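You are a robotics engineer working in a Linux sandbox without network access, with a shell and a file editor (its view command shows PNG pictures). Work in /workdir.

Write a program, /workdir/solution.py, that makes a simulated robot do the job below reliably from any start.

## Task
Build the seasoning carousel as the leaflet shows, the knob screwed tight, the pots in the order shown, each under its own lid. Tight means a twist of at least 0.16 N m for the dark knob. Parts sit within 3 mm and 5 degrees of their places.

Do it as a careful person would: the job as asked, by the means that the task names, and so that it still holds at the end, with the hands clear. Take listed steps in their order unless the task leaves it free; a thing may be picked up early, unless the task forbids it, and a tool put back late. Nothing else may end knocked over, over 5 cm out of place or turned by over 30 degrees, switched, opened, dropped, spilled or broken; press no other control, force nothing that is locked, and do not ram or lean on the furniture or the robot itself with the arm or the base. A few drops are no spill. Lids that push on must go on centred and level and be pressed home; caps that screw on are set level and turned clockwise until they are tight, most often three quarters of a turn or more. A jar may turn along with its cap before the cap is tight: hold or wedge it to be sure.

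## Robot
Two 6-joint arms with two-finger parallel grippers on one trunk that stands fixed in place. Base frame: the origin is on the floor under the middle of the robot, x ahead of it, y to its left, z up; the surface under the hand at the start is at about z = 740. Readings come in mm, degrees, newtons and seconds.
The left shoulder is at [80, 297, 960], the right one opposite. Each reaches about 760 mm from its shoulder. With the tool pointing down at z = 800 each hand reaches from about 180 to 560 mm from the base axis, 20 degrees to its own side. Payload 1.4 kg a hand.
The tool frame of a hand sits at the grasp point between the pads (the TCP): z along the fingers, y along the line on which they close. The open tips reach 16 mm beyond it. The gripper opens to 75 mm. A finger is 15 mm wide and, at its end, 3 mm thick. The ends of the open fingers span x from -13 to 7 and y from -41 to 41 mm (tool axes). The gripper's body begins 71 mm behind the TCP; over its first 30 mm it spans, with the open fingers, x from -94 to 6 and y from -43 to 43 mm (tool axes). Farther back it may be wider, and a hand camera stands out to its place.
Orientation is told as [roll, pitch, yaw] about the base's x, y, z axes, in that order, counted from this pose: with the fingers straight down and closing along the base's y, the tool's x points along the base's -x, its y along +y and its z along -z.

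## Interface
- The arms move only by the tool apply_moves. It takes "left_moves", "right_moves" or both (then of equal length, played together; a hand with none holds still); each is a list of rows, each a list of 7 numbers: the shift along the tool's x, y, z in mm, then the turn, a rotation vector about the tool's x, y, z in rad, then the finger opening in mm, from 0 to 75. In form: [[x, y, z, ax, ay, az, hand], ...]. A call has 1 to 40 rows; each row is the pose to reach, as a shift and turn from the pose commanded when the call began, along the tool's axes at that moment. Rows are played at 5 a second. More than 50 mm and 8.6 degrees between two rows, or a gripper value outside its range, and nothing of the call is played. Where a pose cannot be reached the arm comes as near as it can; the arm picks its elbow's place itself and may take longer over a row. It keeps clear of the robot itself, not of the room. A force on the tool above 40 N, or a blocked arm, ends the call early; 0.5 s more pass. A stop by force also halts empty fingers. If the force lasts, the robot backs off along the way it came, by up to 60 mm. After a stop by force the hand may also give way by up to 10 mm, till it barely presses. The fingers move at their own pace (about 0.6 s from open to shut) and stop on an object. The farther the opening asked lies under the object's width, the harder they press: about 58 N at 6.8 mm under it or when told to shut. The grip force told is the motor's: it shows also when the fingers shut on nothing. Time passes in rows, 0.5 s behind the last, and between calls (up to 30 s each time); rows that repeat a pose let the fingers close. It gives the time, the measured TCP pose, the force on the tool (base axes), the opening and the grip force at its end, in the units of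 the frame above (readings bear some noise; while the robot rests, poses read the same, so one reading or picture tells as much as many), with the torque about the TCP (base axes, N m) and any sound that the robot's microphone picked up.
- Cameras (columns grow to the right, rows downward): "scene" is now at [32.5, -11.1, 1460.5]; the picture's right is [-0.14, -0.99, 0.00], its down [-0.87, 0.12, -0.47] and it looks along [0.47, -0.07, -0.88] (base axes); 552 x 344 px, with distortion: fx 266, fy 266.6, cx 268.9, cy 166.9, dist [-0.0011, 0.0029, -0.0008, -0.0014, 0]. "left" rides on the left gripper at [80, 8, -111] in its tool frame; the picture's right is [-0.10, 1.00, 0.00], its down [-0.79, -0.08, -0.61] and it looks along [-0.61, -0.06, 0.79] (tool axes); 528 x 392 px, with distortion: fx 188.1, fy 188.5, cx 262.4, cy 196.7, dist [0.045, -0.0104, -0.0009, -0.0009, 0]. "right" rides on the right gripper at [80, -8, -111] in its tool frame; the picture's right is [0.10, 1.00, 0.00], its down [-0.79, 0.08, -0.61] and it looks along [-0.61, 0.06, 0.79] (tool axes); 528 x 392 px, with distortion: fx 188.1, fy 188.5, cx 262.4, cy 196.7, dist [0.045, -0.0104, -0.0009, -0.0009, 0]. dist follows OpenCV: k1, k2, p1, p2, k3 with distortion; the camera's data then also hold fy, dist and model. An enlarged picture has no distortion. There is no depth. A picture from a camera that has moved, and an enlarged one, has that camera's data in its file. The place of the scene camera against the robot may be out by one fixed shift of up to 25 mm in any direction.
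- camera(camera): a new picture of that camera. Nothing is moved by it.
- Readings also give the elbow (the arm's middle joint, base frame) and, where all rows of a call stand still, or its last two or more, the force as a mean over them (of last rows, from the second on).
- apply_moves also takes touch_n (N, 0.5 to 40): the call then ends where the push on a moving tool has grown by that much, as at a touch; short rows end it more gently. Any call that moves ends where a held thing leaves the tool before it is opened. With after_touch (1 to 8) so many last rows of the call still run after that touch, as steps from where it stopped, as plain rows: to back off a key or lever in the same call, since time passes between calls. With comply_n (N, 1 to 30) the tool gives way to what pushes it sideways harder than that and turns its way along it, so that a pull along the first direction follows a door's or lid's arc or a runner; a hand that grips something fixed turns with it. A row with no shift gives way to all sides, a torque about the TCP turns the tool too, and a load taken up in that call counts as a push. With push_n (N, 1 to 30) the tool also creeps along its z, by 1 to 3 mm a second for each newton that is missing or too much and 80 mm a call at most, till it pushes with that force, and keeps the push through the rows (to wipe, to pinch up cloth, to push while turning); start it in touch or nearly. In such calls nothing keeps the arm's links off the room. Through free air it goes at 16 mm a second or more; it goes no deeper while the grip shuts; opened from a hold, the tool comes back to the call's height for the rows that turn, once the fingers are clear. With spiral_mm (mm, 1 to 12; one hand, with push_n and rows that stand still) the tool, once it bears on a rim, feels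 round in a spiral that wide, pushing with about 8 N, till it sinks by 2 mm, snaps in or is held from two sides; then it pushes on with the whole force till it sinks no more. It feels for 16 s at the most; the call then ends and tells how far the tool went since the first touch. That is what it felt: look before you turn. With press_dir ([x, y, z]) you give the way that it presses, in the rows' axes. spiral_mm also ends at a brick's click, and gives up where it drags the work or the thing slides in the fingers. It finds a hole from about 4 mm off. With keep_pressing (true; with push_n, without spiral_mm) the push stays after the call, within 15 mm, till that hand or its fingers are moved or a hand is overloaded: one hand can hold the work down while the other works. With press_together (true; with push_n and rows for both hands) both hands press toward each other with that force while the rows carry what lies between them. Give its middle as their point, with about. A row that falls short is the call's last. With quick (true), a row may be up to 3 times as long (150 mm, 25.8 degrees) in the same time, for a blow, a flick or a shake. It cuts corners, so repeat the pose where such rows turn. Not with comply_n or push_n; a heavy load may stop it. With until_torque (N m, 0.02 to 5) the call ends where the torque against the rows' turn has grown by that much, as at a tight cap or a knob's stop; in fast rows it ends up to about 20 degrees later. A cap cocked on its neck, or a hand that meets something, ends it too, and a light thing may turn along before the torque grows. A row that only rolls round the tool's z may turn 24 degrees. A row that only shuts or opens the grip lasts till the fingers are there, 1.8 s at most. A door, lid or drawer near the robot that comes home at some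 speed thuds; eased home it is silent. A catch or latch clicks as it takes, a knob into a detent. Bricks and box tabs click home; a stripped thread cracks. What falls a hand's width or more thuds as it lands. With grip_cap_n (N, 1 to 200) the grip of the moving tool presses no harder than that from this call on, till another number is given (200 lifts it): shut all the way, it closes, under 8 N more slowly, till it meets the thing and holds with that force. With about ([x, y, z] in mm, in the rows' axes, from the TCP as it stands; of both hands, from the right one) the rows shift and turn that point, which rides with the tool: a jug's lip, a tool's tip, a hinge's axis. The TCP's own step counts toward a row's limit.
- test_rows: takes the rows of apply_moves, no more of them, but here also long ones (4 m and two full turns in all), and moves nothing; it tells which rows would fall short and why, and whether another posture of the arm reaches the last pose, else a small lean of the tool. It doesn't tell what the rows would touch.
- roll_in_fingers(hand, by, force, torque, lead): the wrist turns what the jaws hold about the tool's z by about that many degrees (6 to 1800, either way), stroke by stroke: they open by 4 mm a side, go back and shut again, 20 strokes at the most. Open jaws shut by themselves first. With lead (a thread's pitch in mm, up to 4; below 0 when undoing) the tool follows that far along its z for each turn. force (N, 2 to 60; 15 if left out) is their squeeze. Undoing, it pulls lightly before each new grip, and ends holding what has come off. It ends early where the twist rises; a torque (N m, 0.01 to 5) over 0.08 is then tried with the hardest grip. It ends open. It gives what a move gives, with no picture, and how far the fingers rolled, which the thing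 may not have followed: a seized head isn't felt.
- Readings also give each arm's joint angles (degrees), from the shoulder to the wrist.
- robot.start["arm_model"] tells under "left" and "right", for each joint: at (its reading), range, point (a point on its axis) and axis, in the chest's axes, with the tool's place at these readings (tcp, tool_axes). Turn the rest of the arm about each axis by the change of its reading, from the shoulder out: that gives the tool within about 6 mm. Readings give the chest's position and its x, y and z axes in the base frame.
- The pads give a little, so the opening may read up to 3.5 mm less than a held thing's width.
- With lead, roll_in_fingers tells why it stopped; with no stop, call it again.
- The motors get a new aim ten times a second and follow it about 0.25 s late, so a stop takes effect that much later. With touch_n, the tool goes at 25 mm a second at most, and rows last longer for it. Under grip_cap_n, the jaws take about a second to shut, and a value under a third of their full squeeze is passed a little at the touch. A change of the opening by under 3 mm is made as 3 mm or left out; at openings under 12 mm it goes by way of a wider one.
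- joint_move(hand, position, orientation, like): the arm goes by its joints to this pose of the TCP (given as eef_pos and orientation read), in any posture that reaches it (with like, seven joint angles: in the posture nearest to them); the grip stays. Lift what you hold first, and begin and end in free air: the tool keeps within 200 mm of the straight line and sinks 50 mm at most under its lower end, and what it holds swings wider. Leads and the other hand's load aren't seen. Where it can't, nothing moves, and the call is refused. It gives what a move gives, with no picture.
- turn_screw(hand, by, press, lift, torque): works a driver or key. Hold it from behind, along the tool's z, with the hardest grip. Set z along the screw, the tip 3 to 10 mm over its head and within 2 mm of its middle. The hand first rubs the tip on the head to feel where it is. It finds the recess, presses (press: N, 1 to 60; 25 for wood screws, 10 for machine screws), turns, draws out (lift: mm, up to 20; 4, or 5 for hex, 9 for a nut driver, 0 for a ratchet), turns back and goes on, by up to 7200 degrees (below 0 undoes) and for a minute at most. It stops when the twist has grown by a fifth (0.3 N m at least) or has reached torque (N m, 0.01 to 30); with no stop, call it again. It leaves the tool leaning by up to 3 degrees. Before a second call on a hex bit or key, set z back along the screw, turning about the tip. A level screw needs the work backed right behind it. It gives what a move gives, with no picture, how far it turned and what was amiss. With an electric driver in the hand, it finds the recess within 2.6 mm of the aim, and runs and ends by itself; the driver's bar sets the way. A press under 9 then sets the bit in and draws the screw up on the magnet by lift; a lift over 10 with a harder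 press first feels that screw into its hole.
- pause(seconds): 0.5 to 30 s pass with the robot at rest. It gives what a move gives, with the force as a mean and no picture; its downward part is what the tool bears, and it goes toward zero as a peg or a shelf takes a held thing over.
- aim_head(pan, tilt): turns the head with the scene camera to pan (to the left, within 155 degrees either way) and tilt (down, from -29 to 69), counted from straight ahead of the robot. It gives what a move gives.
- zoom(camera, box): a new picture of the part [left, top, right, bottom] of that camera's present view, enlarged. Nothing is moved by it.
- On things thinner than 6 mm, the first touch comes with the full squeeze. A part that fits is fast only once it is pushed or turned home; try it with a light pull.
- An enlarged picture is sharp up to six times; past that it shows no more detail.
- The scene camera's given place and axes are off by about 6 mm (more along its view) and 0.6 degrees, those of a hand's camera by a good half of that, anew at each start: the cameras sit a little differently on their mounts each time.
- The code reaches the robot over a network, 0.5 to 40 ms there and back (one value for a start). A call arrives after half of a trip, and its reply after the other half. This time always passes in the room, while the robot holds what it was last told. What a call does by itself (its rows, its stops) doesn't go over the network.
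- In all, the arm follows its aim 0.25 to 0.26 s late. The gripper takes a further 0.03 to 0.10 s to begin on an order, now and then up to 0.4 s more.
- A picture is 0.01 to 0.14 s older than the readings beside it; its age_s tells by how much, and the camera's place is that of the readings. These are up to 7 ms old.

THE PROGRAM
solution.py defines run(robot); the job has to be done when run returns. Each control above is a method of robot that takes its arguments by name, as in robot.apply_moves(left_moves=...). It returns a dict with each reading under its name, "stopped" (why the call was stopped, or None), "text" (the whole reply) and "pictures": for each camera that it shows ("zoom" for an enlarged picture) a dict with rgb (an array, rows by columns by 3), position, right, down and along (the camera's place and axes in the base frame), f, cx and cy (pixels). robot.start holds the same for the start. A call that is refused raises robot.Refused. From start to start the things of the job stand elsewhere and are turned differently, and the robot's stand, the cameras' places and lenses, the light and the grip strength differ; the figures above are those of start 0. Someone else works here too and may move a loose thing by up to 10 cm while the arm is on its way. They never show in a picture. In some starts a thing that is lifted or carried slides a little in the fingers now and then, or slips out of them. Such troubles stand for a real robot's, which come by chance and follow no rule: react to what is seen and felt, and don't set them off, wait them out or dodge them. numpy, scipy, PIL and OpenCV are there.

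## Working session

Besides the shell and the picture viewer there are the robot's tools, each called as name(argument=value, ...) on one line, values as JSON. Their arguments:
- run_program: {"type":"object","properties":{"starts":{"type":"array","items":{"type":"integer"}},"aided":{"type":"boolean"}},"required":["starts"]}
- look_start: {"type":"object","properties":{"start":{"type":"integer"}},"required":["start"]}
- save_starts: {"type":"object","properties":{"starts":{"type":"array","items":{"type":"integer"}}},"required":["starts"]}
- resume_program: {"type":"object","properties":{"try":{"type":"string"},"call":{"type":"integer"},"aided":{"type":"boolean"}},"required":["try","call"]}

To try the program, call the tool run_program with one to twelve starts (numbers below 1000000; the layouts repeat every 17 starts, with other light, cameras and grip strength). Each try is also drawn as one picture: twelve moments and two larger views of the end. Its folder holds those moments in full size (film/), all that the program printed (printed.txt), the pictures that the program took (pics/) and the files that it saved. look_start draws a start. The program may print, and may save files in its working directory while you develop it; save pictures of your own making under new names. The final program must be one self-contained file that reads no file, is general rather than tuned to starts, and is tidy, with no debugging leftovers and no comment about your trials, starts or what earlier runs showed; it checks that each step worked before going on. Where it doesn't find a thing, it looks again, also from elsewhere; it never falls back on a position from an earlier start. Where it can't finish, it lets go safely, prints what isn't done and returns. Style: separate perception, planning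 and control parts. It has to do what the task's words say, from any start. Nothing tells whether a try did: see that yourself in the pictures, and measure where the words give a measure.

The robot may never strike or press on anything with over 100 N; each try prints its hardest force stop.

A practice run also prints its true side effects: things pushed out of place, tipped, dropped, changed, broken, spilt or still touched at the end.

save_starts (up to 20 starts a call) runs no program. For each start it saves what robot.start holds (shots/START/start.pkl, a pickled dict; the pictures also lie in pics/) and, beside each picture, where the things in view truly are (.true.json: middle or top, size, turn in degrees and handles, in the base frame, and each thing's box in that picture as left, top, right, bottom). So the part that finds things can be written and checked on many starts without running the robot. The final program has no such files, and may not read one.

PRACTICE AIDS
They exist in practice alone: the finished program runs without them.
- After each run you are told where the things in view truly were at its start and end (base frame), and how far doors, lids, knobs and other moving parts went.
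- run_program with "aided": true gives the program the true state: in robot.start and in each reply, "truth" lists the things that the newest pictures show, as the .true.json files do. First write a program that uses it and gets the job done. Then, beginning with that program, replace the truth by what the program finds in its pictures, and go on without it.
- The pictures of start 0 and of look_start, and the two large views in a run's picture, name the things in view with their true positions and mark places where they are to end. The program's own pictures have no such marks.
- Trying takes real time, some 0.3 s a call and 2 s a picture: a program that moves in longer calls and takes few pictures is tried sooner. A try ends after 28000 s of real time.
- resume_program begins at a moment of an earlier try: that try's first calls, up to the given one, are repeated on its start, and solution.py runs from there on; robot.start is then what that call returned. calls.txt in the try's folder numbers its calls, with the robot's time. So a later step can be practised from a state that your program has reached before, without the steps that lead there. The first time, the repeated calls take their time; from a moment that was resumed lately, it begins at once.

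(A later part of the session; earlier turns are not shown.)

```bash
cd /workdir && cat src/f_control.py; cat dev/drop.py; cat dev/t83.py
```

```text
# =====================================================================================
# Control: the arms
# =====================================================================================

class Trouble(Exception):
    """A step didn't go as planned."""


class DeadEnd(Trouble):
    """Trying again wouldn't help."""


class Friction:
    """How far each joint's command must lead its reading: a bias, and a dead band on either side of it.

    Both depend on the weight that the joint bears; what is left over is learnt from move to move.
    """

    STIFFNESS = np.array([80, 80, 80, 10, 10, 10])
    BIAS = np.radians([0, -0.18, -0.04, 0, 0, 0])
    BAND, BAND_BY_WEIGHT = np.radians([[0.22, 0.2, 0.3, 0.45, 0.48, 0.36], [0, 0.078, 0.04, 0.15, 0, 0]])
    SCATTER, TOOL_SCATTER = np.radians([0.06, 0.12, 0.12, 0.18, 0.12, 0.12]), 0.9

    def __init__(self, model):
        self.model, self.state = model, np.c_[self.BIAS, np.zeros(6)]
        self.covariance = np.tile(np.diag(np.radians([0.2, 0.1]) ** 2), (6, 1, 1))

    def lead(self, joints, sides):
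        bias = self.state[:, 0] - self.model.torques(joints, 0) / self.STIFFNESS
        return bias + sides * (self.state[:, 1] + self.BAND + self.BAND_BY_WEIGHT * np.abs(self.model.torques(joints)))

    def sides(self, joints, lead):
        """Where in its dead band each joint rests, from -1 to 1."""
        middle = self.lead(joints, 0)
        return np.clip((lead - middle) / (self.lead(joints, 1) - middle), -1, 1)

    def doubt(self, bias, band=0.0):
        self.covariance += np.diag([bias ** 2, band ** 2])

    def learn(self, joints, lead, sides, moved):
        surprise = np.clip(lead - self.lead(joints, sides), -0.6 * DEG, 0.6 * DEG)
        by_shift = np.linalg.pinv(self.model.kinematics.jacobian(joints))[:, :3]
        scatter = self.SCATTER ** 2 + ((self.TOOL_SCATTER * by_shift) ** 2).sum(axis=1)
        for k in np.flatnonzero(moved):
            row = np.array([1.0, sides[k]])
            gain = self.covariance[k] @ row / (row @ self.covariance[k] @ row + scatter[k])
            self.state[k] += gain * surprise[k]
            self.covariance[k] -= np.outer(gain, row @ self.covariance[k])
        self.state[:, 1] = np.maximum(self.state[:, 1], -0.4 * self.BAND)


class Arm:
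    """One arm: keeps track of its commanded pose, and makes up for its joints' friction."""

    STILL, RATE, ROW_TIME = 0.05 * DEG, 55 * DEG, 0.2
    SUBSETS = np.array(list(itertools.product((0.0, 1.0), repeat=6)))

    def __init__(self, robot, hand):
        start = robot.start
        self.robot, self.hand, self.side = robot, hand, 1 if hand == "left" else -1
        chest = pose(start["chest position"], np.transpose(start["chest axes"]))
        self.kinematics = Kinematics(start["arm_model"][hand], chest)
        self.model = ArmModel(self.kinematics)
        self.friction = Friction(self.model)
        self.command = read_pose(start, hand)
        self.told_mount = inverse(self.command) @ camera_pose(start["pictures"][hand])
        self.sighted, self.sightings = start, 1
        self.tool = Body(self.command)
        self.camera = Body(self.told_mount, self.tool)
        self.grip, self.held, self.parked = 75.0, None, False
        self.park_pose = pose([100, 526 * self.side, 1000], leaning(80 * DEG * self.side, 0))
        self._take(start)

    def _take(self, reply):
        self.reply, self.opening = reply, reply[f"{self.hand}_grip_width"]
        self._locate(self.kinematics.read(reply, self.hand))

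    def _locate(self, joints):
        self.joints = joints
        self.model.arrive(self.joints)
        self.tool.local = self.model.tool(self.joints)

    @property
    def lead(self):
        return self.kinematics.solve(self.command) - self.joints

    @property
    def sides(self):
        return self.friction.sides(self.joints, self.lead)

    @property
    def holds(self):
        return self.held is not None and self.opening > HANDLING[self.held.kind].width - 5.5

    def resting(self, share=0.0):
        """The command at which the joints stay where they are, with only a share of their present push."""
        return self.kinematics.forward(self.joints + self.friction.lead(self.joints, share * self.sides))

    def set_command(self, told):
        """Goes by the joints, with the elbow up, to a pose as the robot reads it."""
        like = np.array(self.reply[f"{self.hand}_joint angles"])
        like[self.kinematics.used] = self.kinematics.solve(told) / DEG
        self._take(self.robot.joint_move(hand=self.hand, position=told[:3, 3].tolist(),
                                         orientation=orientation_of(told), like=like.tolist()))
        self.command = told

    def rest(self):
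        self._take(self.robot.pause(seconds=0.7))

    def play(self, poses, **options):
        """Plays commanded poses as rows; tells why the robot stopped them, if it did."""
        rows, before = [], self.command
        for target in poses:
            step = twist_between(before, target)
            count = int(max(np.linalg.norm(step[:3]) / 48, np.linalg.norm(step[3:]) / (8.2 * DEG))) + 1
            rows += [blend(before, target, (k + 1) / count) for k in range(count)]
            before = target
        for first in range(0, len(rows), 40):
            moves = [[*twist_between(self.command, row).tolist(), self.grip] for row in rows[first:first + 40]]
            self._take(self.robot.apply_moves(**{f"{self.hand}_moves": moves}, **options))
            self.command = rows[first + len(moves) - 1]
            stopped = self.reply["stopped"]
            if stopped or "out of reach" in self.reply["text"]:
                note("stopped", stopped, self.reply["text"][:300])  # dbg
                self.command = read_pose(self.reply, self.hand)
                self.set_command(self.resting())
            if stopped:
                return stopped
        return None

    def _commands(self, path, speed):
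        """Commanded poses that take the joints along a path with a soft start and end, and the joints' last ways.

        An elbow that is nearly straight is moved slowly and given time to come to rest.
        """
        path = np.vstack([self.joints, path])
        wanting = np.maximum(self.kinematics.LEAST_BEND - self.kinematics.bend(path[1:]), 0)
        path[1:, 1:4] += np.outer(wanting, (-0.5, 1.0, -0.5))
        tools = self.kinematics.forward(path)
        shifts = np.linalg.norm(np.diff(tools[:, :3, 3], axis=0), axis=1)
        turns = np.linalg.norm(np.diff(tools[:, :3, :3], axis=0), axis=(1, 2)) / np.sqrt(2)
        swings, bends = np.abs(np.diff(path, axis=0)), self.kinematics.bend(path)
        elbow_rates = np.maximum(np.minimum(bends[1:], bends[:-1]) - 10 * DEG, 8 * DEG)
        times = np.max([shifts / speed, turns * 300 / speed, swings.max(axis=1) / self.RATE,
                        swings[:, 2] / elbow_rates], axis=0)
        along = np.r_[0, np.cumsum(times / self.ROW_TIME + 1e-9)]
        rows = np.arange(1, int(along[-1] + 2.7) + 1)
        pace = np.cumsum(np.minimum(np.minimum(rows, rows[::-1]) / 3, 1))
        steps = np.stack([np.interp(pace / pace[-1] * along[-1], along, column) for column in path.T], axis=1)
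        sides, anchor, ways = self.sides, self.joints, []
        idle = np.ptp(path, axis=0) < self.STILL
        for joints in steps:
            moving = (np.abs(joints - anchor) > 0.2 * self.STILL) & ~idle
            sides, anchor = np.where(moving, np.sign(joints - anchor), sides), np.where(moving, joints, anchor)
            ways.append(sides)
        commands = np.where(idle, self.joints + self.lead, steps + self.friction.lead(steps, np.array(ways)))
        commands = np.clip(commands, *(self.kinematics.limits + (0.3 * DEG, -0.3 * DEG)).T)
        waits = 4 if bends[-1] < 40 * DEG else 1
        return self.kinematics.forward(np.vstack([commands] + [commands[-1]] * waits)), sides, idle

    def follow(self, path, speed, free=True):
        """Takes the joints along a path at a speed in mm/s; in free air, learns their friction from it."""
        before, self.parked = self.joints, False
        was = self.kinematics.solve(self.command)  # dbg
        poses, sides, idle = self._commands(path, speed)
        stopped = self.play(poses)
        if stopped:
            raise Trouble(f"the {self.hand} arm was stopped ({stopped})")
        if free and np.linalg.norm(self.offset(self.model.tool(np.atleast_2d(path)[-1]), PAD_MIDDLE)) > 40:
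            self.set_command(self.resting())
            raise Trouble(f"the {self.hand} arm was held up on its way")
        travel = min(np.linalg.norm(self.joints - before), 1)
        self.friction.doubt((0.03 + 0.15 * travel) * DEG, (0.005 + 0.04 * travel) * DEG)
        if free and np.allclose(self.command, poses[-1]):
            self.friction.learn(self.joints, self.lead, sides, ~idle)
        record(self.hand, self.held and self.held.kind, free, before, was, self.kinematics.solve(poses), np.atleast_2d(path)[-1], self.joints, sides, idle, self.model.torques(self.joints))  # dbg
        note("follow", self.hand, len(poses), "miss", (np.atleast_2d(path)[-1] - self.joints) / DEG, "sides", sides, "lead", self.lead / DEG, "F", self.reply[self.hand + "_force"], level=2)  # dbg

    def travel(self, tools, speed=None, free=True):
        self.follow(self.model.joints(tools)[0], speed or (150 if self.held else 210), free)

    def slide(self, goal, speed=60, free=True):
        self.travel(straight(self.tool.pose, goal), speed, free)

    def park(self, things):
        if not self.parked:
            self.travel(route(self, self.park_pose, things, 25, 30))
            self.parked = True

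    def twist(self, point):
        """The torque, in N m, with which the hand turns clockwise about the plumb line through a point."""
        lever = (self.tool.position - point) / 1000
        return (self.reply[f"{self.hand}_torque"] + np.cross(lever, self.reply[f"{self.hand}_force"]))[2]

    def aim(self, goal, point):
        """A short move toward a pose, by those joints that bring a point of the tool most surely to its place."""
        effect = self.kinematics.jacobian(self.joints, point) / np.c_[[0.5, 0.5, 1.5, 0.6 * DEG, 0.6 * DEG, 2 * DEG]]
        wanted, sides = self.model.joints(goal)[0] - self.joints, self.sides
        steps = np.linalg.pinv(effect * self.SUBSETS[:, None, :], 1e-4) @ (effect @ wanted)
        scatter = np.radians(0.06 + 0.07 * np.abs(np.sign(steps) - sides)) * self.SUBSETS
        costs = (((wanted - steps) @ effect.T) ** 2).sum(axis=1) + (scatter ** 2 @ (effect ** 2).sum(axis=0))
        steps = steps[np.where(np.abs(steps - wanted).max(axis=1) < 3 * DEG, costs, np.inf).argmin()]
        if np.abs(steps).max() > self.STILL:
            self.follow(self.joints + steps, 60)

    def offset(self, goal, point):
        """How far a point of the tool is from where it would be at a pose."""
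        return apply(self.tool.pose, point) - apply(goal, point)

    def settle(self, goal, point, tolerance, tries=3):
        for _ in range(tries):
            if np.linalg.norm(self.offset(goal, point) * (1, 1, 0.6)) < tolerance:
                break
            self.aim(goal, point)

    def set_grip(self, opening, relax=False, **options):
        """Moves the fingers; with relax, the arm first stops pressing on what it touches."""
        if relax:
            self.play([self.resting(0.6)])
        self.grip = float(np.clip(opening, 0, 75))
        self.play([self.command] * (5 if self.kinematics.bend(self.joints) < 40 * DEG else 2), **options)

    def hold(self, part):
        self.held, self.model.load = part, HANDLING[part.kind].mass if part else 0.0
        self.friction.doubt(0.1 * DEG)

    def cover(self, view, margin):
        """Marks the arm's pixels in a view."""
        pieces = hand_pieces(self.hand, self.opening)
        own = view.camera is self.camera
        for piece in pieces[:-2] if own else pieces:
            view.cover(apply(self.tool.pose, piece), margin)
        joints = self.model.skeleton(self.joints)
        for k in () if own else range(1, 5):
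            view.cover(joints[k:k + 2], 50 + margin)

    def view(self, box=None):
        """A picture of the hand's camera, or of a part of its field."""
        if box is None:
            picture = self.robot.camera(camera=self.hand)["pictures"][self.hand]
        else:
            picture = self.robot.zoom(camera=self.hand, box=box)["pictures"]["zoom"]
        if self.sighted is not self.reply:
            self.sighted, self.sightings = self.reply, self.sightings + 1
            mount = inverse(self.kinematics.forward(self.joints)) @ camera_pose(picture)
            self.told_mount = blend(self.told_mount, mount, 1 / self.sightings)
        self._locate(self.kinematics.solve(camera_pose(picture) @ inverse(self.told_mount)))
        return View(picture, self.camera)


# =====================================================================================
# Control: looking about with the head and the hands
# =====================================================================================

class Head:
    """The scene camera."""

    FOCAL = 1000.0
    STRIPS = ((0.31, 1.08), (-0.03, 0.95), (-0.37, 0.54))

    def __init__(self, robot, pan, tilt):
        self.robot = robot
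        robot.aim_head(pan=pan, tilt=tilt)
        picture = robot.camera(camera="scene")["pictures"]["scene"]
        self.camera = Body(camera_pose(picture))
        self.whole = View(picture, self.camera)

    def _zoom(self, middle, focal):
        size = np.array([self.whole.width, self.whole.height], float)
        half = size / 2 * min(self.whole.focal[0] / focal, 1)
        middle = np.clip(middle, half, size - half)
        return self.robot.zoom(camera="scene", box=np.r_[middle - half, middle + half].tolist())["pictures"]["zoom"]

    def panorama(self):
        """The table and the leaflet, put together from enlarged pictures."""
        focal, (cx, cy) = self.whole.focal[0], self.whole.centre
        width, tiles = self.whole.width * focal / self.FOCAL, []
        for down, half in self.STRIPS:
            left, right = max(cx - half * focal, 0), min(cx + half * focal, self.whole.width)
            for column in np.linspace(left + width / 2, right - width / 2, int(np.ceil((right - left) / width))):
                tiles.append(self._zoom((column, cy + down * focal), self.FOCAL))
        return View(stitch(tiles), self.camera)

    def close_up(self, point, radius):
        distance = np.linalg.norm(point - self.camera.position)
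        focal = min(0.5 * self.whole.height * distance / radius, 6 * self.whole.focal[0])
        return View(self._zoom(self.whole.pixels(point), focal), self.camera)
def _drop_test(self):
    w=self.world; rng=np.random.default_rng(int(abs(self.robot.start['left_eef_pos'][0])*10))
    parts=[w.bush,w.knob,w.pots['red'],w.pots['yellow'],w.lids['blue'],w.lids['green']]
    for part in parts:
        try:
            planner=Planner(self.arms,w)
            spots=planner.free_spots(part,np.array([rng.uniform(330,560),np.sign(part.position[1])*rng.uniform(50,420),TABLE]),3)
            move=cheapest([planner._best(part,part,s) for s in spots])
            if not move: continue
            self.hands.pick(move); arm=move.arm
            goal=shifted(placing_pose(part,move.seat,move.put),UP*50)
            a=rng.uniform(0,6.28)
            goal=turned(goal,np.array([np.cos(a),np.sin(a),0])*(40 if part.kind=='lid' else 30)*DEG,goal[:3,3])
            if arm.model.joints(goal)[1]<0: goal=shifted(placing_pose(part,move.seat,move.put),UP*60)
            self.hands.approach(arm,goal)
            arm.set_grip(75); arm.hold(None); w.forget(part)
            arm.park(w.things); self.inspect()
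        except Trouble as t:
            note('DROP TROUBLE',t); self.free_hands(); self.inspect()
    note('DROPPED',[(p.name,None if p.local is None else round(tilt_of(p.pose)/DEG)) for p in parts])
    checkpoint(self)
    if DEV.right: _right(self)
def _right(self):
    w=self.world
    for k in range(10):
        todo=[p for p in w.things if p.fallen]
        if not todo: break
        try:
            self.bring([todo[0]])
            if not todo[0].fallen: self.inspect()
        except Trouble as t:
            note('TROUBLE',t); self.free_hands(); self.inspect()
    self.inspect()
    print('fallen',[p.name for p in w.things if p.fallen],'missing',[p.name for p in w.missing])
DEV.right=False
Job.build=_drop_test
from hk import *
note=lambda *a,**k:0
ims=[]
for run in sorted(glob.glob('/workdir/runs/%s*'%sys.argv[1])):
    f=sorted(glob.glob(run+'/d_*.bin'))[-1]
    job,arm,views,loose=undump(f);v=views[0];pal=Palette(v)
    for b in job.world.things:
        if b.kind in('pot','knob') and (b.fallen or b.kind=='knob'):
            ax=b.pose[:3,2];mid=apply(b.pose,UP*b.shape.height/2);c=unit(v.camera.position-mid)@ax
            end=apply(b.pose,np.c_[np.vstack([ring(.2*b.shape.radius,6),ring(.45*b.shape.radius,12)]),np.full(18,b.shape.height*(c>0))])
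            print(run[-2:],b.name,round(tilt_of(b.pose)/DEG),'facing %.2f'%c,np.median(v.sample(pal.hsv,v.pixels(end)),axis=0))
            x,y=v.pixels(mid).astype(int)
            ims.append(cv2.resize((255*(v.image[y-50:y+50,x-50:x+50,::-1]/255)**.7).astype(np.uint8),None,fx=3,fy=3,interpolation=cv2.INTER_CUBIC))
mosaic(ims,5,'/workdir/pics/a.png')
```

```bash
cd /workdir && cat src/a_geometry.py
```

```text
"""Builds the seasoning carousel: bush, cage, balls, platter, knob, pots and lids.

The parts of this file, in order:
  Geometry     rigid motions, the shapes of the parts and the hand, and the arms' kinematics
  Perception   finds the parts, reads the leaflet and learns where the hands truly are, all from edges in pictures
  Planning     chooses hands, grasps, stops and routes
  Control      moves the arms, sends the cameras where they are needed, and handles the parts
  The job      goes through the leaflet's steps, checks them, and takes up again what didn't hold

Lengths are in mm and angles in rad unless a name says otherwise; poses are 4x4 matrices.
"""
import collections
import contextlib
import functools
import itertools

import cv2
import numpy as np

# =====================================================================================
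# Geometry: rigid motions and the shapes of the parts and of the hand
# =====================================================================================

DEG = np.pi / 180
UP = np.array([0.0, 0.0, 1.0])
TOOL_DOWN = np.diag([-1.0, 1.0, -1.0])
HANDS = ("left", "right")
TABLE = 740.0


def rotation(vector):
    return cv2.Rodrigues(np.asarray(vector, float).reshape(3))[0]


def rotation_vector(matrix):
    skew = 0.5 * np.array([matrix[2, 1] - matrix[1, 2], matrix[0, 2] - matrix[2, 0],
                           matrix[1, 0] - matrix[0, 1]])
    sine, cosine = np.linalg.norm(skew), 0.5 * (np.trace(matrix) - 1)
    if cosine < -0.9:
        return cv2.Rodrigues(np.ascontiguousarray(matrix))[0].ravel()
    return skew * (np.arctan2(sine, cosine) / sine if sine > 1e-9 else 1.0)


def pose(position=(0, 0, 0), axes=None):
    result = np.eye(4)
    result[:3, 3] = position
    if axes is not None:
        u, _, vt = np.linalg.svd(axes)
        result[:3, :3] = u @ vt
    return result


def upright(position, yaw=0.0):
    return pose(position, rotation(UP * yaw))


def inverse(a):
    result = np.eye(4)
    result[:3, :3] = a[:3, :3].T
    result[:3, 3] = -a[:3, :3].T @ a[:3, 3]
    return result


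def apply(a, points):
    return np.asarray(points, float) @ a[:3, :3].T + a[:3, 3]


def shifted(a, shift):
    """The pose moved by a shift along the room's axes."""
    result = a.copy()
    result[:3, 3] += shift
    return result


def turned(a, vector, pivot):
    """The pose turned about a point by a rotation vector along the room's axes."""
    turn = rotation(vector)
    return pose(pivot + turn @ (a[:3, 3] - pivot), turn @ a[:3, :3])


def nudged(a, twist):
    """The pose changed by a small shift and turn along its own axes."""
    return a @ pose(twist[:3], rotation(twist[3:]))


def twist_between(a, b):
    step = inverse(a) @ b
    return np.r_[step[:3, 3], rotation_vector(step[:3, :3])]


def blend(a, b, share):
    return nudged(a, twist_between(a, b) * share)


def unit(vectors):
    return vectors / (np.linalg.norm(vectors, axis=-1, keepdims=True) + 1e-12)


def wrap(angle, period=2 * np.pi):
    return (angle + period / 2) % period - period / 2


def yaw_of(a):
    return np.arctan2(a[1, 0], a[0, 0])


def tilt_of(a):
    return np.arccos(np.clip(a[2, 2], -1, 1))


def read_pose(reply, hand):
    roll, pitch, yaw = np.radians(reply[f"{hand}_orientation"])
    return pose(reply[f"{hand}_eef_pos"],
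                rotation([0, 0, yaw]) @ rotation([0, pitch, 0]) @ rotation([roll, 0, 0]) @ TOOL_DOWN)


def orientation_of(tool):
    m = tool[:3, :3] @ TOOL_DOWN
    return np.degrees([np.arctan2(m[2, 1], m[2, 2]), -np.arcsin(m[2, 0]), np.arctan2(m[1, 0], m[0, 0])]).tolist()


def camera_pose(picture):
    return pose(picture["position"], np.c_[picture["right"], picture["down"], picture["along"]])


def ring(radius, count, first=0.0):
    angles = first + np.arange(count) * 2 * np.pi / count
    return radius * np.c_[np.cos(angles), np.sin(angles)]


def leaning(azimuth, lean):
    """Tool axes with level jaws and the fingers tipped from straight down toward an azimuth."""
    return rotation(UP * azimuth) @ rotation([0, -lean, 0]) @ TOOL_DOWN


class Shape:
    """A part, with its origin in the middle of its foot.

    tubes (x, y, inner radius, outer radius, bottom, top), a sphere or a slab (half length,
    half width, height) make up its volume. circles (x, y, radius, z), walls (x, y, radius,
    bottom, top) and lines (two ends) are the edges that show. It looks the same again after
    a turn by its period.
    """

    def __init__(self, tubes=(), circles=(), walls=(), lines=(), sphere=0.0, slab=None, period=None):
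        def centred(rows, width):
            return np.array([(0,) * (width - len(row)) + tuple(row) for row in rows],
                            float).reshape(-1, width)
        self.tubes, self.circles, self.walls = centred(tubes, 6), centred(circles, 4), centred(walls, 5)
        self.lines = np.array(lines, float).reshape(-1, 2, 3)
        self.sphere, self.slab, self.period = sphere, slab, period
        self.radius = max([sphere, *self.tubes[:, 3], *np.linalg.norm(self.lines[..., :2], axis=2).ravel()])
        self.height = max([2 * sphere, *self.tubes[:, 5], *self.lines[..., 2].ravel()])

    def hides(self, points, eye, slack=0.5):
        """Which points (in the part's frame) the part hides from an eye."""
        x, y, inner, outer, bottom, top = self.tubes.T[:, :, None]
        ray = eye - points
        rise = np.where(np.abs(ray[:, 2]) < 1e-6, 1e-6, ray[:, 2])
        a, b = (bottom + slack - points[:, 2]) / rise, (top - slack - points[:, 2]) / rise
        enter, leave = np.clip(np.minimum(a, b), 0, 1), np.clip(np.maximum(a, b), 0, 1)
        px, py, dx, dy = points[:, 0] - x, points[:, 1] - y, ray[:, 0], ray[:, 1]
        nearest = np.clip(-(px * dx + py * dy) / (dx * dx + dy * dy + 1e-9), enter, leave)
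        least, first, last = (np.hypot(px + dx * t, py + dy * t) for t in (nearest, enter, leave))
        hit = (leave > enter) & (least < outer - slack) & (np.maximum(first, last) > inner + slack * (inner > 0))
        return hit.any(axis=0)

    def outline(self, eye, step):
        """Points and directions of the edges that show from an eye, about a step apart."""
        points, directions = [], []
        if self.sphere:
            middle = UP * self.sphere
            distance = max(np.linalg.norm(eye - middle), 1.5 * self.sphere)
            toward = unit(eye - middle)
            side = unit(np.cross(toward, [0.3, 1.0, 0.1]))
            plane = np.array([side, np.cross(toward, side)])
            around = ring(1, int(np.clip(2 * np.pi * self.sphere / step, 14, 48)))
            sine = self.sphere / distance
            return (middle + self.sphere * (toward * sine + np.sqrt(1 - sine ** 2) * around @ plane),
                    around[:, ::-1] * [-1, 1] @ plane)
        for x, y, radius, z in self.circles:
            around = ring(1, int(np.clip(2 * np.pi * radius / step, 8, 72)))
            points.append(np.c_[around * radius + (x, y), np.full(len(around), z)])
            directions.append(np.c_[-around[:, 1], around[:, 0], np.zeros(len(around))])
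        for x, y, radius, bottom, top in self.walls:
            distance = np.hypot(eye[0] - x, eye[1] - y)
            if distance < 1.1 * radius:
                continue
            heights = np.linspace(bottom, top, int(np.clip((top - bottom) / step, 2, 20)) + 2)[1:-1]
            for side in (-1, 1):
                angle = np.arctan2(eye[1] - y, eye[0] - x) + side * np.arccos(radius / distance)
                foot = (x + radius * np.cos(angle), y + radius * np.sin(angle), 0)
                points.append(foot + heights[:, None] * UP)
                directions.append(np.tile(UP * side, (len(heights), 1)))
        for start, end in self.lines:
            count = int(np.clip(np.linalg.norm(end - start) / step, 1, 30))
            points.append(start + (np.arange(count)[:, None] + 0.5) / count * (end - start))
            directions.append(np.tile(unit(end - start), (count, 1)))
        points, directions = np.vstack(points), np.vstack(directions)
        shows = ~self.hides(points, eye)
        return points[shows], directions[shows]

    def distance(self, points):
        """How far points (in the part's frame) are outside the part; below zero inside it."""
        if self.sphere:
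            return np.linalg.norm(points - UP * self.sphere, axis=-1) - self.sphere
        if self.slab:
            beyond = np.abs(points) - self.slab
            return np.linalg.norm(np.maximum(beyond, 0), axis=-1) + np.minimum(beyond.max(axis=-1), 0)
        result = np.inf
        for x, y, inner, outer, bottom, top in self.tubes:
            radius = np.hypot(points[..., 0] - x, points[..., 1] - y)
            across = np.maximum(radius - outer, inner - radius) if inner > 15 else radius - outer
            along = np.maximum(points[..., 2] - top, bottom - points[..., 2])
            outside = np.hypot(np.maximum(across, 0), np.maximum(along, 0))
            result = np.minimum(result, outside + np.minimum(np.maximum(across, along), 0))
        return result

    def top(self, points, reach):
        """The part's greatest height within reach of each of some points on its foot plane."""
        result = np.full(len(points), -np.inf)
        if self.sphere:
            result[np.hypot(points[:, 0], points[:, 1]) < self.sphere + reach] = self.height
        if self.slab:
            result[(np.abs(points[:, :2]) < np.add(self.slab[:2], reach)).all(axis=1)] = self.slab[2]
        for x, y, inner, outer, _, top in self.tubes:
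            radius = np.hypot(points[:, 0] - x, points[:, 1] - y)
            result = np.where((radius < outer + reach) & (radius >= inner - reach), np.maximum(result, top), result)
        return result


HOLES = ring(58.0, 8)
POCKETS = ring(66.0, 4, np.pi / 4)
DIMPLES = np.array([(x, y) for x in (-23, 23) for y in (-63, -21, 21, 63)], float)
TRAY_CORNERS = np.array([(45, 85, 8), (-45, 85, 8), (-45, -85, 8), (45, -85, 8)], float)
SHAPES = {
    "tray": Shape(slab=tuple(TRAY_CORNERS[0]), lines=list(zip(TRAY_CORNERS, np.roll(TRAY_CORNERS, 1, axis=0))),
                  circles=[(x, y, 8.3, 8) for x, y in DIMPLES], period=np.pi),
    "base": Shape(tubes=[(0, 85, 0, 12), (79, 85, 0, 17), (0, 6, 0, 69), (0, 4, 0, 85)],
                  circles=[(85, 0), (84.3, 17), (79, 16.7), (50, 12), (66, 12)],
                  walls=[(85, 0, 16), (6, 14, 68)]),
    "bush": Shape(tubes=[(0, 16, 0, 5), (6.3, 10, 0, 52)],
                  circles=[(16, 0), (16, 5), (8.8, 53), (6.1, 53)], walls=[(10, 5, 51)]),
    "cage": Shape(tubes=[(0, 46, 0, 7), (0, 75, 0, 6), (70, 75, 0, 7), (10.35, 16, 0, 23)],
                  circles=[(75, 0), (75, 7), (16, 23), (10.2, 23)] + [(x, y, 10.4, 5.6) for x, y in HOLES],
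                  walls=[(16, 7, 23)], period=np.pi / 4),
    "ball": Shape(tubes=[(0, 8.5, 3, 17)], sphere=10.0),
    "platter": Shape(tubes=[(0, 105, 0, 6), (102, 105, 0, 9), (10.4, 21, 0, 32)]
                     + [(x, y, 24.4, 27, 0, 12.3) for x, y in POCKETS],
                     circles=[(104.3, 0.3), (105, 9), (102, 9), (21, 32), (10.2, 32), (20.8, 6)]
                     + [(x, y, r, z) for x, y in POCKETS for r, z in ((24.65, 10.8), (26.35, 12.4), (27.1, 6))],
                     walls=[(21, 6, 32)], period=np.pi / 2),
    "knob": Shape(tubes=[(0, 14.5, 0, 30), (0, 10, 0, 34)],
                  circles=[(14.5, 0), (14.5, 30), (9, 34)], walls=[(14.5, 0, 30)]),
    "pot": Shape(tubes=[(0, 22.4, 0, 4), (20.1, 22.4, 0, 42)],
                 circles=[(22.4, 0), (22.4, 42), (20.1, 42)], walls=[(22.4, 0, 42)]),
    "carousel": Shape(tubes=[(0, 105, 0, 41), (0, 90, 0, 101)]),
    "lid": Shape(tubes=[(0, 18.5, 0, 8), (0, 24, 7, 9), (0, 15, 7, 13), (0, 7.4, 0, 27.5)],
                 circles=[(17, 0.3), (24, 8.3), (6.5, 27.7)], walls=[(18.5, 2, 7), (7.4, 16, 26)]),
}

FALLEN = {"bush": [97.3 * DEG], "knob": [90 * DEG, 180 * DEG], "pot": [90 * DEG, 180 * DEG]}  # tilts at rest


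def lying(shape, spot, heading, tilt):
    """The pose of a part that lies with its middle over a spot of the table and its top tilted toward a heading."""
    axes = rotation(UP * heading) @ rotation([0, tilt, 0])
    lift = (shape.tubes[:, 3:4] * np.sin(tilt) - shape.tubes[:, 4:] * np.cos(tilt)).max()
    return pose(spot + UP * lift - axes[:, 2] * (1, 1, 0) * shape.height / 2, axes)


PAD_MIDDLE = np.array([0.0, 0.0, 9.0])
CAMERA_SIDE = {"left": 8.0, "right": -8.0}
# One finger, as (x, distance from its pad, z) along the tool's axes: its corners, and the edges that its camera sees.
FINGER = np.array([(7, 0, 16), (7, 3, 16), (-7, 0, 16), (-7, 3, 16), (7, 8, -11), (-29, 0, -11), (-29, 7, -11),
                   (-50, 0, -32), (-50, 15, -32), (7, 25, -50), (7, 0, -62), (7, 27, -62), (-50, 0, -62),
                   (-50, 27, -62)], float)
FINGER_EDGES = np.array([[(6.8, 2.8, 15.7), (6.8, 7.6, -11.4)], [(6.8, 7.6, -11.4), (6.8, 17.4, -35)],
                         [(6.8, 0.9, 15.7), (6.8, 1.6, 15.7)], [(6.8, 1.6, 15.7), (6.8, 2.4, 15.7)],
                         [(6.8, 0, 15.7), (-5.5, -0.1, 14.8)], [(-12, 0.1, 8.8), (-38, 1.3, -22.3)]])
FINGER_HEEL = np.array([(x, y, z) for x, z in ((-50, -32), (-94, -53), (-94, -62), (-50, -62))
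                        for y in (0, 27)], float)


def box_corners(xs, ys, zs):
    return np.array(list(itertools.product(xs, ys, zs)), float)


def hand_pieces(hand, opening):
    """Convex pieces of the hand, each as its corners along the tool's axes; the camera comes last."""
    pieces = [piece * [1, side, 1] + [0, side * opening / 2, 0]
              for side in (-1, 1) for piece in (FINGER, FINGER_HEEL)]
    pieces.append(box_corners((-94, 6), (-46, 46), (-60, -85)))
    pieces.append(np.array([(x - 44, y, z) for x, y in ring(33, 8) for z in (-85, -170)]))
    side = CAMERA_SIDE[hand]
    pieces.append(box_corners((-15, 78), (side - 8, side + 8), (-114, -124)))
    pieces.append(np.array([(x, side + y, z) for x, z in ((87, -102), (103, -119), (89, -133), (73, -117))
                            for y in (-17, 17)], float))
    return pieces


def spins(axis, angles):
    """Rotation matrices about one axis, for an array of angles."""
    cross = np.cross(np.eye(3), axis)
    angles = np.asarray(angles)[..., None, None]
    return np.eye(3) + np.sin(angles) * cross + (1 - np.cos(angles)) * (cross @ cross)


def angle_about(axis, start, end):
    """The angle about an axis that takes one direction to another."""
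    return np.arctan2(np.cross(start, end) @ axis, (start * end).sum(axis=-1) - (start @ axis) * (end @ axis))


class Kinematics:
    """An arm with a yaw joint, three parallel pitch joints, a wrist yaw and a roll.

    Joint angles and poses may come in arrays of any shape.
    """

    LEAST_BEND = 12 * DEG

    def __init__(self, model, chest):
        self.used = [k for k, axis in enumerate(model["axis"]) if np.any(axis)]
        self.rest = np.radians(model["at"])[self.used]
        self.limits = np.radians(model["range"])[self.used]
        self.points = apply(chest, np.array(model["point"])[self.used])
        self.axes = unit(np.array(model["axis"])[self.used]) @ chest[:3, :3].T
        self.tool = chest @ pose(model["tcp"], np.transpose(model["tool_axes"]))
        self.wrist = self.points[5] + self.axes[5] * ((self.points[4] - self.points[5]) @ self.axes[5])
        self.upper_arm, self.forearm = np.diff(self.points[1:4], axis=0)
        self.straight = self.rest[2] - angle_about(self.axes[1], self.upper_arm, self.forearm)

    def links(self, joints):
        """How each link has moved from its place at rest."""
        result, motion = [], np.eye(4)
        for k, (point, axis) in enumerate(zip(self.points, self.axes)):
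            step = np.zeros(joints.shape[:-1] + (4, 4))
            step[..., :3, :3] = spins(axis, joints[..., k] - self.rest[k])
            step[..., :3, 3] = point - step[..., :3, :3] @ point
            step[..., 3, 3] = 1
            motion = motion @ step
            result.append(motion)
        return np.stack(result, axis=-3)

    def forward(self, joints):
        return self.links(joints)[..., 5, :, :] @ self.tool

    def skeleton(self, joints):
        """A point on each joint's axis, and these axes."""
        links = self.links(joints)
        turns = links[..., :3, :3]
        return (turns @ self.points[..., None])[..., 0] + links[..., :3, 3], (turns @ self.axes[..., None])[..., 0]

    def jacobian(self, joints, point=(0, 0, 0)):
        """How a point of the tool shifts and turns, along the room's axes, with each joint."""
        points, axes = self.skeleton(joints)
        return np.vstack([np.cross(axes, apply(self.forward(joints), point) - points).T, axes.T])

    def solve(self, tool):
        """Joint angles with the elbow up; for a pose out of reach the elbow comes out straight."""
        def moved(turn, vectors):
            return (turn @ vectors[..., None])[..., 0]
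        axes, hub = self.axes, self.points[0]
        motion = tool @ inverse(self.tool)
        wrist = motion[..., :3, :3] @ self.wrist + motion[..., :3, 3] - hub
        yaw = angle_about(axes[0], np.cross(axes[1], UP), wrist)
        back = spins(axes[0], -yaw)
        turn, wrist = back @ motion[..., :3, :3], moved(back, wrist) + hub
        side = np.sign(np.cross(axes[1], axes[5]) @ axes[4])
        pitch = angle_about(axes[1], axes[4], side * np.cross(axes[1], turn @ axes[5]))
        turn = spins(axes[1], -pitch) @ turn
        swing = angle_about(axes[4], axes[5], turn @ axes[5])
        roll = angle_about(axes[5], axes[4], spins(axes[4], -swing) @ turn @ axes[4])
        span = wrist - spins(axes[1], pitch) @ (self.wrist - self.points[3]) - self.points[1]
        a, b = np.linalg.norm(self.upper_arm), np.linalg.norm(self.forearm)
        bend = np.arccos(np.clip(((span * span).sum(axis=-1) - a * a - b * b) / (2 * a * b), -1, 1))
        elbow = self.straight + bend - self.rest[2]
        shoulder = angle_about(axes[1], self.upper_arm + spins(axes[1], elbow) @ self.forearm, span)
        return self.rest + np.stack([yaw, shoulder, elbow, wrap(pitch - shoulder - elbow), swing, roll], axis=-1)

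    def read(self, reply, hand):
        """The joint angles that best agree with both their own readings and that of the tool's pose."""
        joints, told = np.radians(reply[f"{hand}_joint angles"])[self.used], read_pose(reply, hand)
        tool = self.forward(joints)
        misfit = np.r_[told[:3, 3] - tool[:3, 3], rotation_vector(told[:3, :3] @ tool[:3, :3].T), np.zeros(6)]
        noise = np.r_[[0.28] * 3, [0.05 * DEG] * 9]
        effect = np.vstack([self.jacobian(joints), np.eye(6)])
        return joints + np.linalg.lstsq(effect / noise[:, None], misfit / noise, rcond=None)[0]

    def bend(self, joints):
        return joints[..., 2] - self.straight

    def slack(self, joints):
        """How far the nearest joint is from its end; the elbow gains little reach as it comes straight."""
        room = np.minimum(joints - self.limits[:, 0], self.limits[:, 1] - joints).min(axis=-1)
        return np.minimum(room, 0.65 * (self.bend(joints) - self.LEAST_BEND))
```

```bash
cd /workdir && OMP_NUM_THREADS=1 python dev/t83.py 042; cat dev/ed.py; cat dev/hk.py; ls runs | tail -8
```

```text
17 red pot 180 facing -0.85 [146.02   0.06   0.73]
17 yellow pot 90 facing -0.56 [57.12  0.54  0.65]
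17 knob 90 facing 0.33 [55.46  0.62  0.67]
19 red pot 90 facing -0.44 [34.36  0.24  0.52]
19 knob 90 facing 0.34 [56.08  0.63  0.55]
21 knob 180 facing -0.75 [47.88  0.71  0.53]
25 red pot 90 facing 0.20 [175.28   0.12   0.31]
25 knob 180 facing -0.89 [46.58  0.72  0.97]
def sub(f,a,b,n=1):
    f='/workdir/src/'+f if '/' not in f else f
    s=open(f).read(); assert s.count(a)>=1,(f,a); open(f,'w').write(s.replace(a,b) if n==0 else s.replace(a,b,n))
def cut(f,a,b,new):
    f='/workdir/src/'+f
    s=open(f).read(); i=s.index(a); j=s.index(b,i) if b else len(s); open(f,'w').write(s[:i]+new+s[j:])
from tools import *
import types
exec(open('/workdir/dev/hooks.py').read().split('_run=run')[0])
class R0: t=0
DEV.robot=R0();DEV.log=sys.stdout
def undump(f):
    o=unpack(open(f,'rb').read())
    for v in o[2]: v.image=v.image.astype(np.float32)
    return o
040_start139
040_start142
040_start143
041_start132
042_start17
042_start19
042_start21
042_start25
```

```bash
cd /workdir && cat src/b_fit.py | sed -n 1,110p; cat build.py; cat dev/hooks.py
```

```text
# =====================================================================================
# Perception: pictures, edge fitting, finding the parts and reading the leaflet
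# =====================================================================================

class Body:
    """Something with a pose, given against a parent or the room, and how loosely that is known."""

    def __init__(self, local, parent=None, name="", kind=None, colour=None):
        self.local, self.parent, self.name, self.kind, self.colour = local, parent, name, kind, colour
        self.shape = SHAPES.get(kind)

    @property
    def pose(self):
        return self.local if self.parent is None else self.parent.pose @ self.local

    @property
    def position(self):
        return self.pose[:3, 3]

    @property
    def fallen(self):
        return self.kind in FALLEN and tilt_of(self.pose) > 60 * DEG

    def lineage(self):
        return [self] + (self.parent.lineage() if self.parent else [])

    def attach(self, parent):
        self.local = self.pose if parent is None else inverse(parent.pose) @ self.pose
        self.parent = parent

    def summit(self, points, reach):
        """The body's greatest height within reach of the plumb lines through some points."""
        place, shape = self.pose, self.shape
        if shape.sphere:
            place = pose(apply(place, UP * shape.sphere) - UP * shape.sphere)
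        if tilt_of(place) < 15 * DEG:
            return place[2, 3] + shape.top(apply(inverse(upright(place[:3, 3], yaw_of(place))), points), reach)
        middle, size = apply(place, UP * shape.height / 2), np.hypot(shape.radius, shape.height / 2)
        return np.where(np.linalg.norm(points[:, :2] - middle[:2], axis=1) < size + reach, middle[2] + size, -np.inf)


class View:
    """A picture, the body of the camera that took it, and the pixels that the robot covers."""

    def __init__(self, picture, camera):
        self.camera = camera
        self.image = picture["rgb"].astype(np.float32)
        self.height, self.width = self.image.shape[:2]
        self.focal = np.array([picture["f"], picture.get("fy", picture["f"])], float)
        self.centre = np.array([picture["cx"], picture["cy"]], float)
        self.distortion = picture.get("dist")
        self.covered = np.zeros((self.height, self.width), np.uint8)
        if "blank" in picture:
            self.covered = cv2.dilate(picture["blank"].astype(np.uint8), np.ones((9, 9), np.uint8))
        self._edges = None

    def project(self, points):
        """Pixels of points given along the camera's axes."""
        xy = points[..., :2] / np.maximum(points[..., 2:], 5.0)
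        if self.distortion is not None:
            k1, k2, p1, p2 = self.distortion[:4]
            x, y = np.clip(xy[..., 0], -4, 4), np.clip(xy[..., 1], -4, 4)
            r2 = np.minimum(x * x + y * y, 4.0)
            gain = 1 + k1 * r2 + k2 * r2 * r2
            xy = np.stack([x * gain + 2 * p1 * x * y + p2 * (r2 + 2 * x * x),
                           y * gain + p1 * (r2 + 2 * y * y) + 2 * p2 * x * y], axis=-1)
        return xy * self.focal + self.centre

    def pixels(self, points):
        """Pixels of points given in the room."""
        return self.project(apply(inverse(self.camera.pose), points))

    def mm_per_pixel(self, point):
        return max(apply(inverse(self.camera.pose), point)[2], 20.0) / self.focal[0]

    def shows(self, pixels, margin=4):
        inside = ((pixels >= margin) & (pixels < (self.width - 1 - margin, self.height - 1 - margin))).all(axis=-1)
        column, row = np.moveaxis(np.where(inside[..., None], pixels + 0.5, 0).astype(int), -1, 0)
        return inside & (self.covered[row, column] == 0)

    def cover(self, corners, margin):
        """Marks the pixels of a convex piece of the robot, grown by a margin in mm."""
        local = apply(inverse(self.camera.pose), corners)
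        if local[:, 2].max() < 10:
            return
        hull = cv2.convexHull(np.clip(self.project(local), -4000, 4000).astype(np.int32))
        grow = margin * self.focal[0] / max(np.median(local[:, 2]), 60.0)
        cv2.fillConvexPoly(self.covered, hull, 1)
        cv2.polylines(self.covered, [hull], True, 1, int(2 * grow) + 3)

    def sample(self, image, pixels):
        flat = pixels.reshape(-1, pixels.shape[-2], 2).astype(np.float32)
        values = [cv2.remap(image, flat[k:k + 30000], None, cv2.INTER_LINEAR, borderMode=cv2.BORDER_REPLICATE)
                  for k in range(0, len(flat), 30000)]
        return np.concatenate(values).reshape(pixels.shape[:-1] + image.shape[2:])

    def match_edges(self, pixels, normals, reach):
        """Offset along each normal to the likeliest edge within reach, and that edge's contrast."""
        across = np.arange(-reach - 2, reach + 3)[None, :, None] * normals[:, None, :]
        tangents = normals[:, ::-1] * [-1, 1]
        profile = np.mean([self.sample(self.image, (pixels + k * tangents)[:, None, :] + across)
                           for k in (-2, -1, 0, 1, 2)], axis=0)
        slope = np.linalg.norm(profile[:, 2:] - profile[:, :-2], axis=2)
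        contrast = slope[:, 1:-1] / (profile[:, 2:-2].mean(axis=2) + 15)
        peak = (slope[:, 1:-1] >= slope[:, :-2]) & (slope[:, 1:-1] > slope[:, 2:])
        offsets = np.arange(-reach, reach + 1)
        best = (np.minimum(contrast, 0.5) * peak * np.exp(-(offsets / reach) ** 2)).argmax(axis=1)
        index = np.arange(len(pixels))
"""build.py [final] [stop=EXPR] [from=runs/X/c_NNNN.bin] [extra=file]"""
import sys,glob,base64
src=''.join(open(f).read() for f in sorted(glob.glob('/workdir/src/*.py')))
a=dict((x.split('=',1)+[1])[:2] for x in sys.argv[1:])
if 'final' in a: src=''.join(l for l in src.splitlines(True) if not l.rstrip().endswith('# dbg'))
else:
    src+=open('/workdir/dev/hooks.py').read()
    if 'stop' in a: src+='DEV.stop=lambda job: %s\n'%a['stop']
    if 'from' in a: src+='DEV.saved=%r\n'%base64.b64encode(open(a['from'],'rb').read())
    if 'extra' in a: src+=open(a['extra']).read()
compile(src,'solution.py','exec');open('/workdir/solution.py','w').write(src);print(len(src.splitlines()),'lines')


# ---- dev hooks
import pickle, time, base64, zlib, traceback, io
np.set_printoptions(precision=2, suppress=True, linewidth=250)
class DEV: robot=None; n=0; log=None; stop=None; saved=None; calls=0; pics=0
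class Counting:
    def __init__(s, robot): s._r=robot; s.start=robot.start; s.Refused=robot.Refused; s.t=robot.start.get('time_s',0)
    def __getattr__(s, n):
        f=getattr(s._r,n)
        def g(**k):
            r=f(**k); DEV.calls+=1; DEV.pics+=len(r.get('pictures') or {}); s.t=r.get('time_s',s.t)
            odd=[l for l in r.get('text','').split('\n') if n not in('camera','zoom') and not l.startswith(('left_','right_','chest','head pan','time_s','left joints allow','right joints allow','stopped','stops so far'))]
            if odd: note('SOUND',odd)
            return r
        return g
def note(*a, level=1):
    line='%4d %6.1f '%(DEV.calls,DEV.robot.t)+' '.join(str(x) for x in a)
    DEV.log.write(('#  ' if level>1 else '')+line+'\n'); DEV.log.flush()
def record(*a):
    with open('moves.pkl','ab') as f: pickle.dump(a,f)
def describe(R): return '%d/%d'%(round(np.arctan2(R[0,1],R[1,1])/-DEG),round(np.arcsin(-R[2,0])/DEG))
def show(v, bodies, name):
    scale=1.0 if name=='survey' else 1.5
    im=(255*(v.image/255.)**.7).astype(np.uint8)[...,::-1].copy()
    im[v.covered>0,0]=np.minimum(im[v.covered>0,0].astype(int)+40,255)
    im=cv2.resize(im,None,fx=scale,fy=scale,interpolation=cv2.INTER_CUBIC)
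    for b in bodies:
        P,_=visible_outline(v,b,bodies,4)
        for x,y in v.pixels(P): cv2.circle(im,(int(((x+.5)*scale-.5)*16),int(((y+.5)*scale-.5)*16)),13,(255,0,255),-1,cv2.LINE_AA,4)
    tag='%04d%s'%(DEV.calls,'' if v.camera.parent else 's')
    cv2.putText(im,tag,(5,18),0,.6,(0,255,255),2)
    cv2.imwrite('o_%s.jpg'%tag,im,[cv2.IMWRITE_JPEG_QUALITY,88])
CLASSES={}
class P(pickle.Pickler):
    def persistent_id(s,o):
        if o is DEV.robot: return 'robot'
        if isinstance(o,type) and globals().get(o.__name__) is o: return 'class:'+o.__name__
        if isinstance(o,Shape):
            for k,v in SHAPES.items():
                if v is o: return 'shape:'+k
    def reducer_override(s,o):
        if isinstance(o,View):
            d=dict(o.__dict__);d['image']=d['image'].astype(np.uint8) if s.images and d['image'] is not None else None;d['_edges']=None
            if not s.images: d['covered']=None
            return (type(o).__new__ if False else object.__new__,(type(o),),d)
        return NotImplemented
class U(pickle.Unpickler):
    def persistent_load(s,p): return DEV.robot if p=='robot' else SHAPES[p[6:]] if p.startswith('shape:') else globals()[p[6:]]
def pack(o,images=False):
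    f=io.BytesIO();p=P(f,4);p.images=images;p.dump(o);return zlib.compress(f.getvalue(),1)
def unpack(b): return U(io.BytesIO(zlib.decompress(b))).load()
def strip(job):
    for a in job.arms: a.reply={k:v for k,v in a.reply.items() if k not in('pictures','truth')}
def dump(job,arm,views,loose):
    strip(job);open('d_%04d.bin'%DEV.calls,'wb').write(pack((job,arm,views,loose),True))
def checkpoint(job):
    strip(job);open('c_%04d.bin'%DEV.calls,'wb').write(pack((job,DEV.calls)));note('checkpoint',level=2)
    if DEV.stop and DEV.stop(job): raise SystemExit
_run=run
def run(robot):
    DEV.robot=Counting(robot);DEV.log=open('log.txt','w');t=time.process_time()
    try:
        if DEV.saved:
            job,DEV.calls=unpack(base64.b64decode(DEV.saved));DEV.job=job;job.build()
        else: _run(DEV.robot)
    except SystemExit: pass
    except Exception:
        note(traceback.format_exc());print(traceback.format_exc()[-400:])
    print('calls',DEV.calls,'pics',DEV.pics,'cpu %.0f'%(time.process_time()-t))
```

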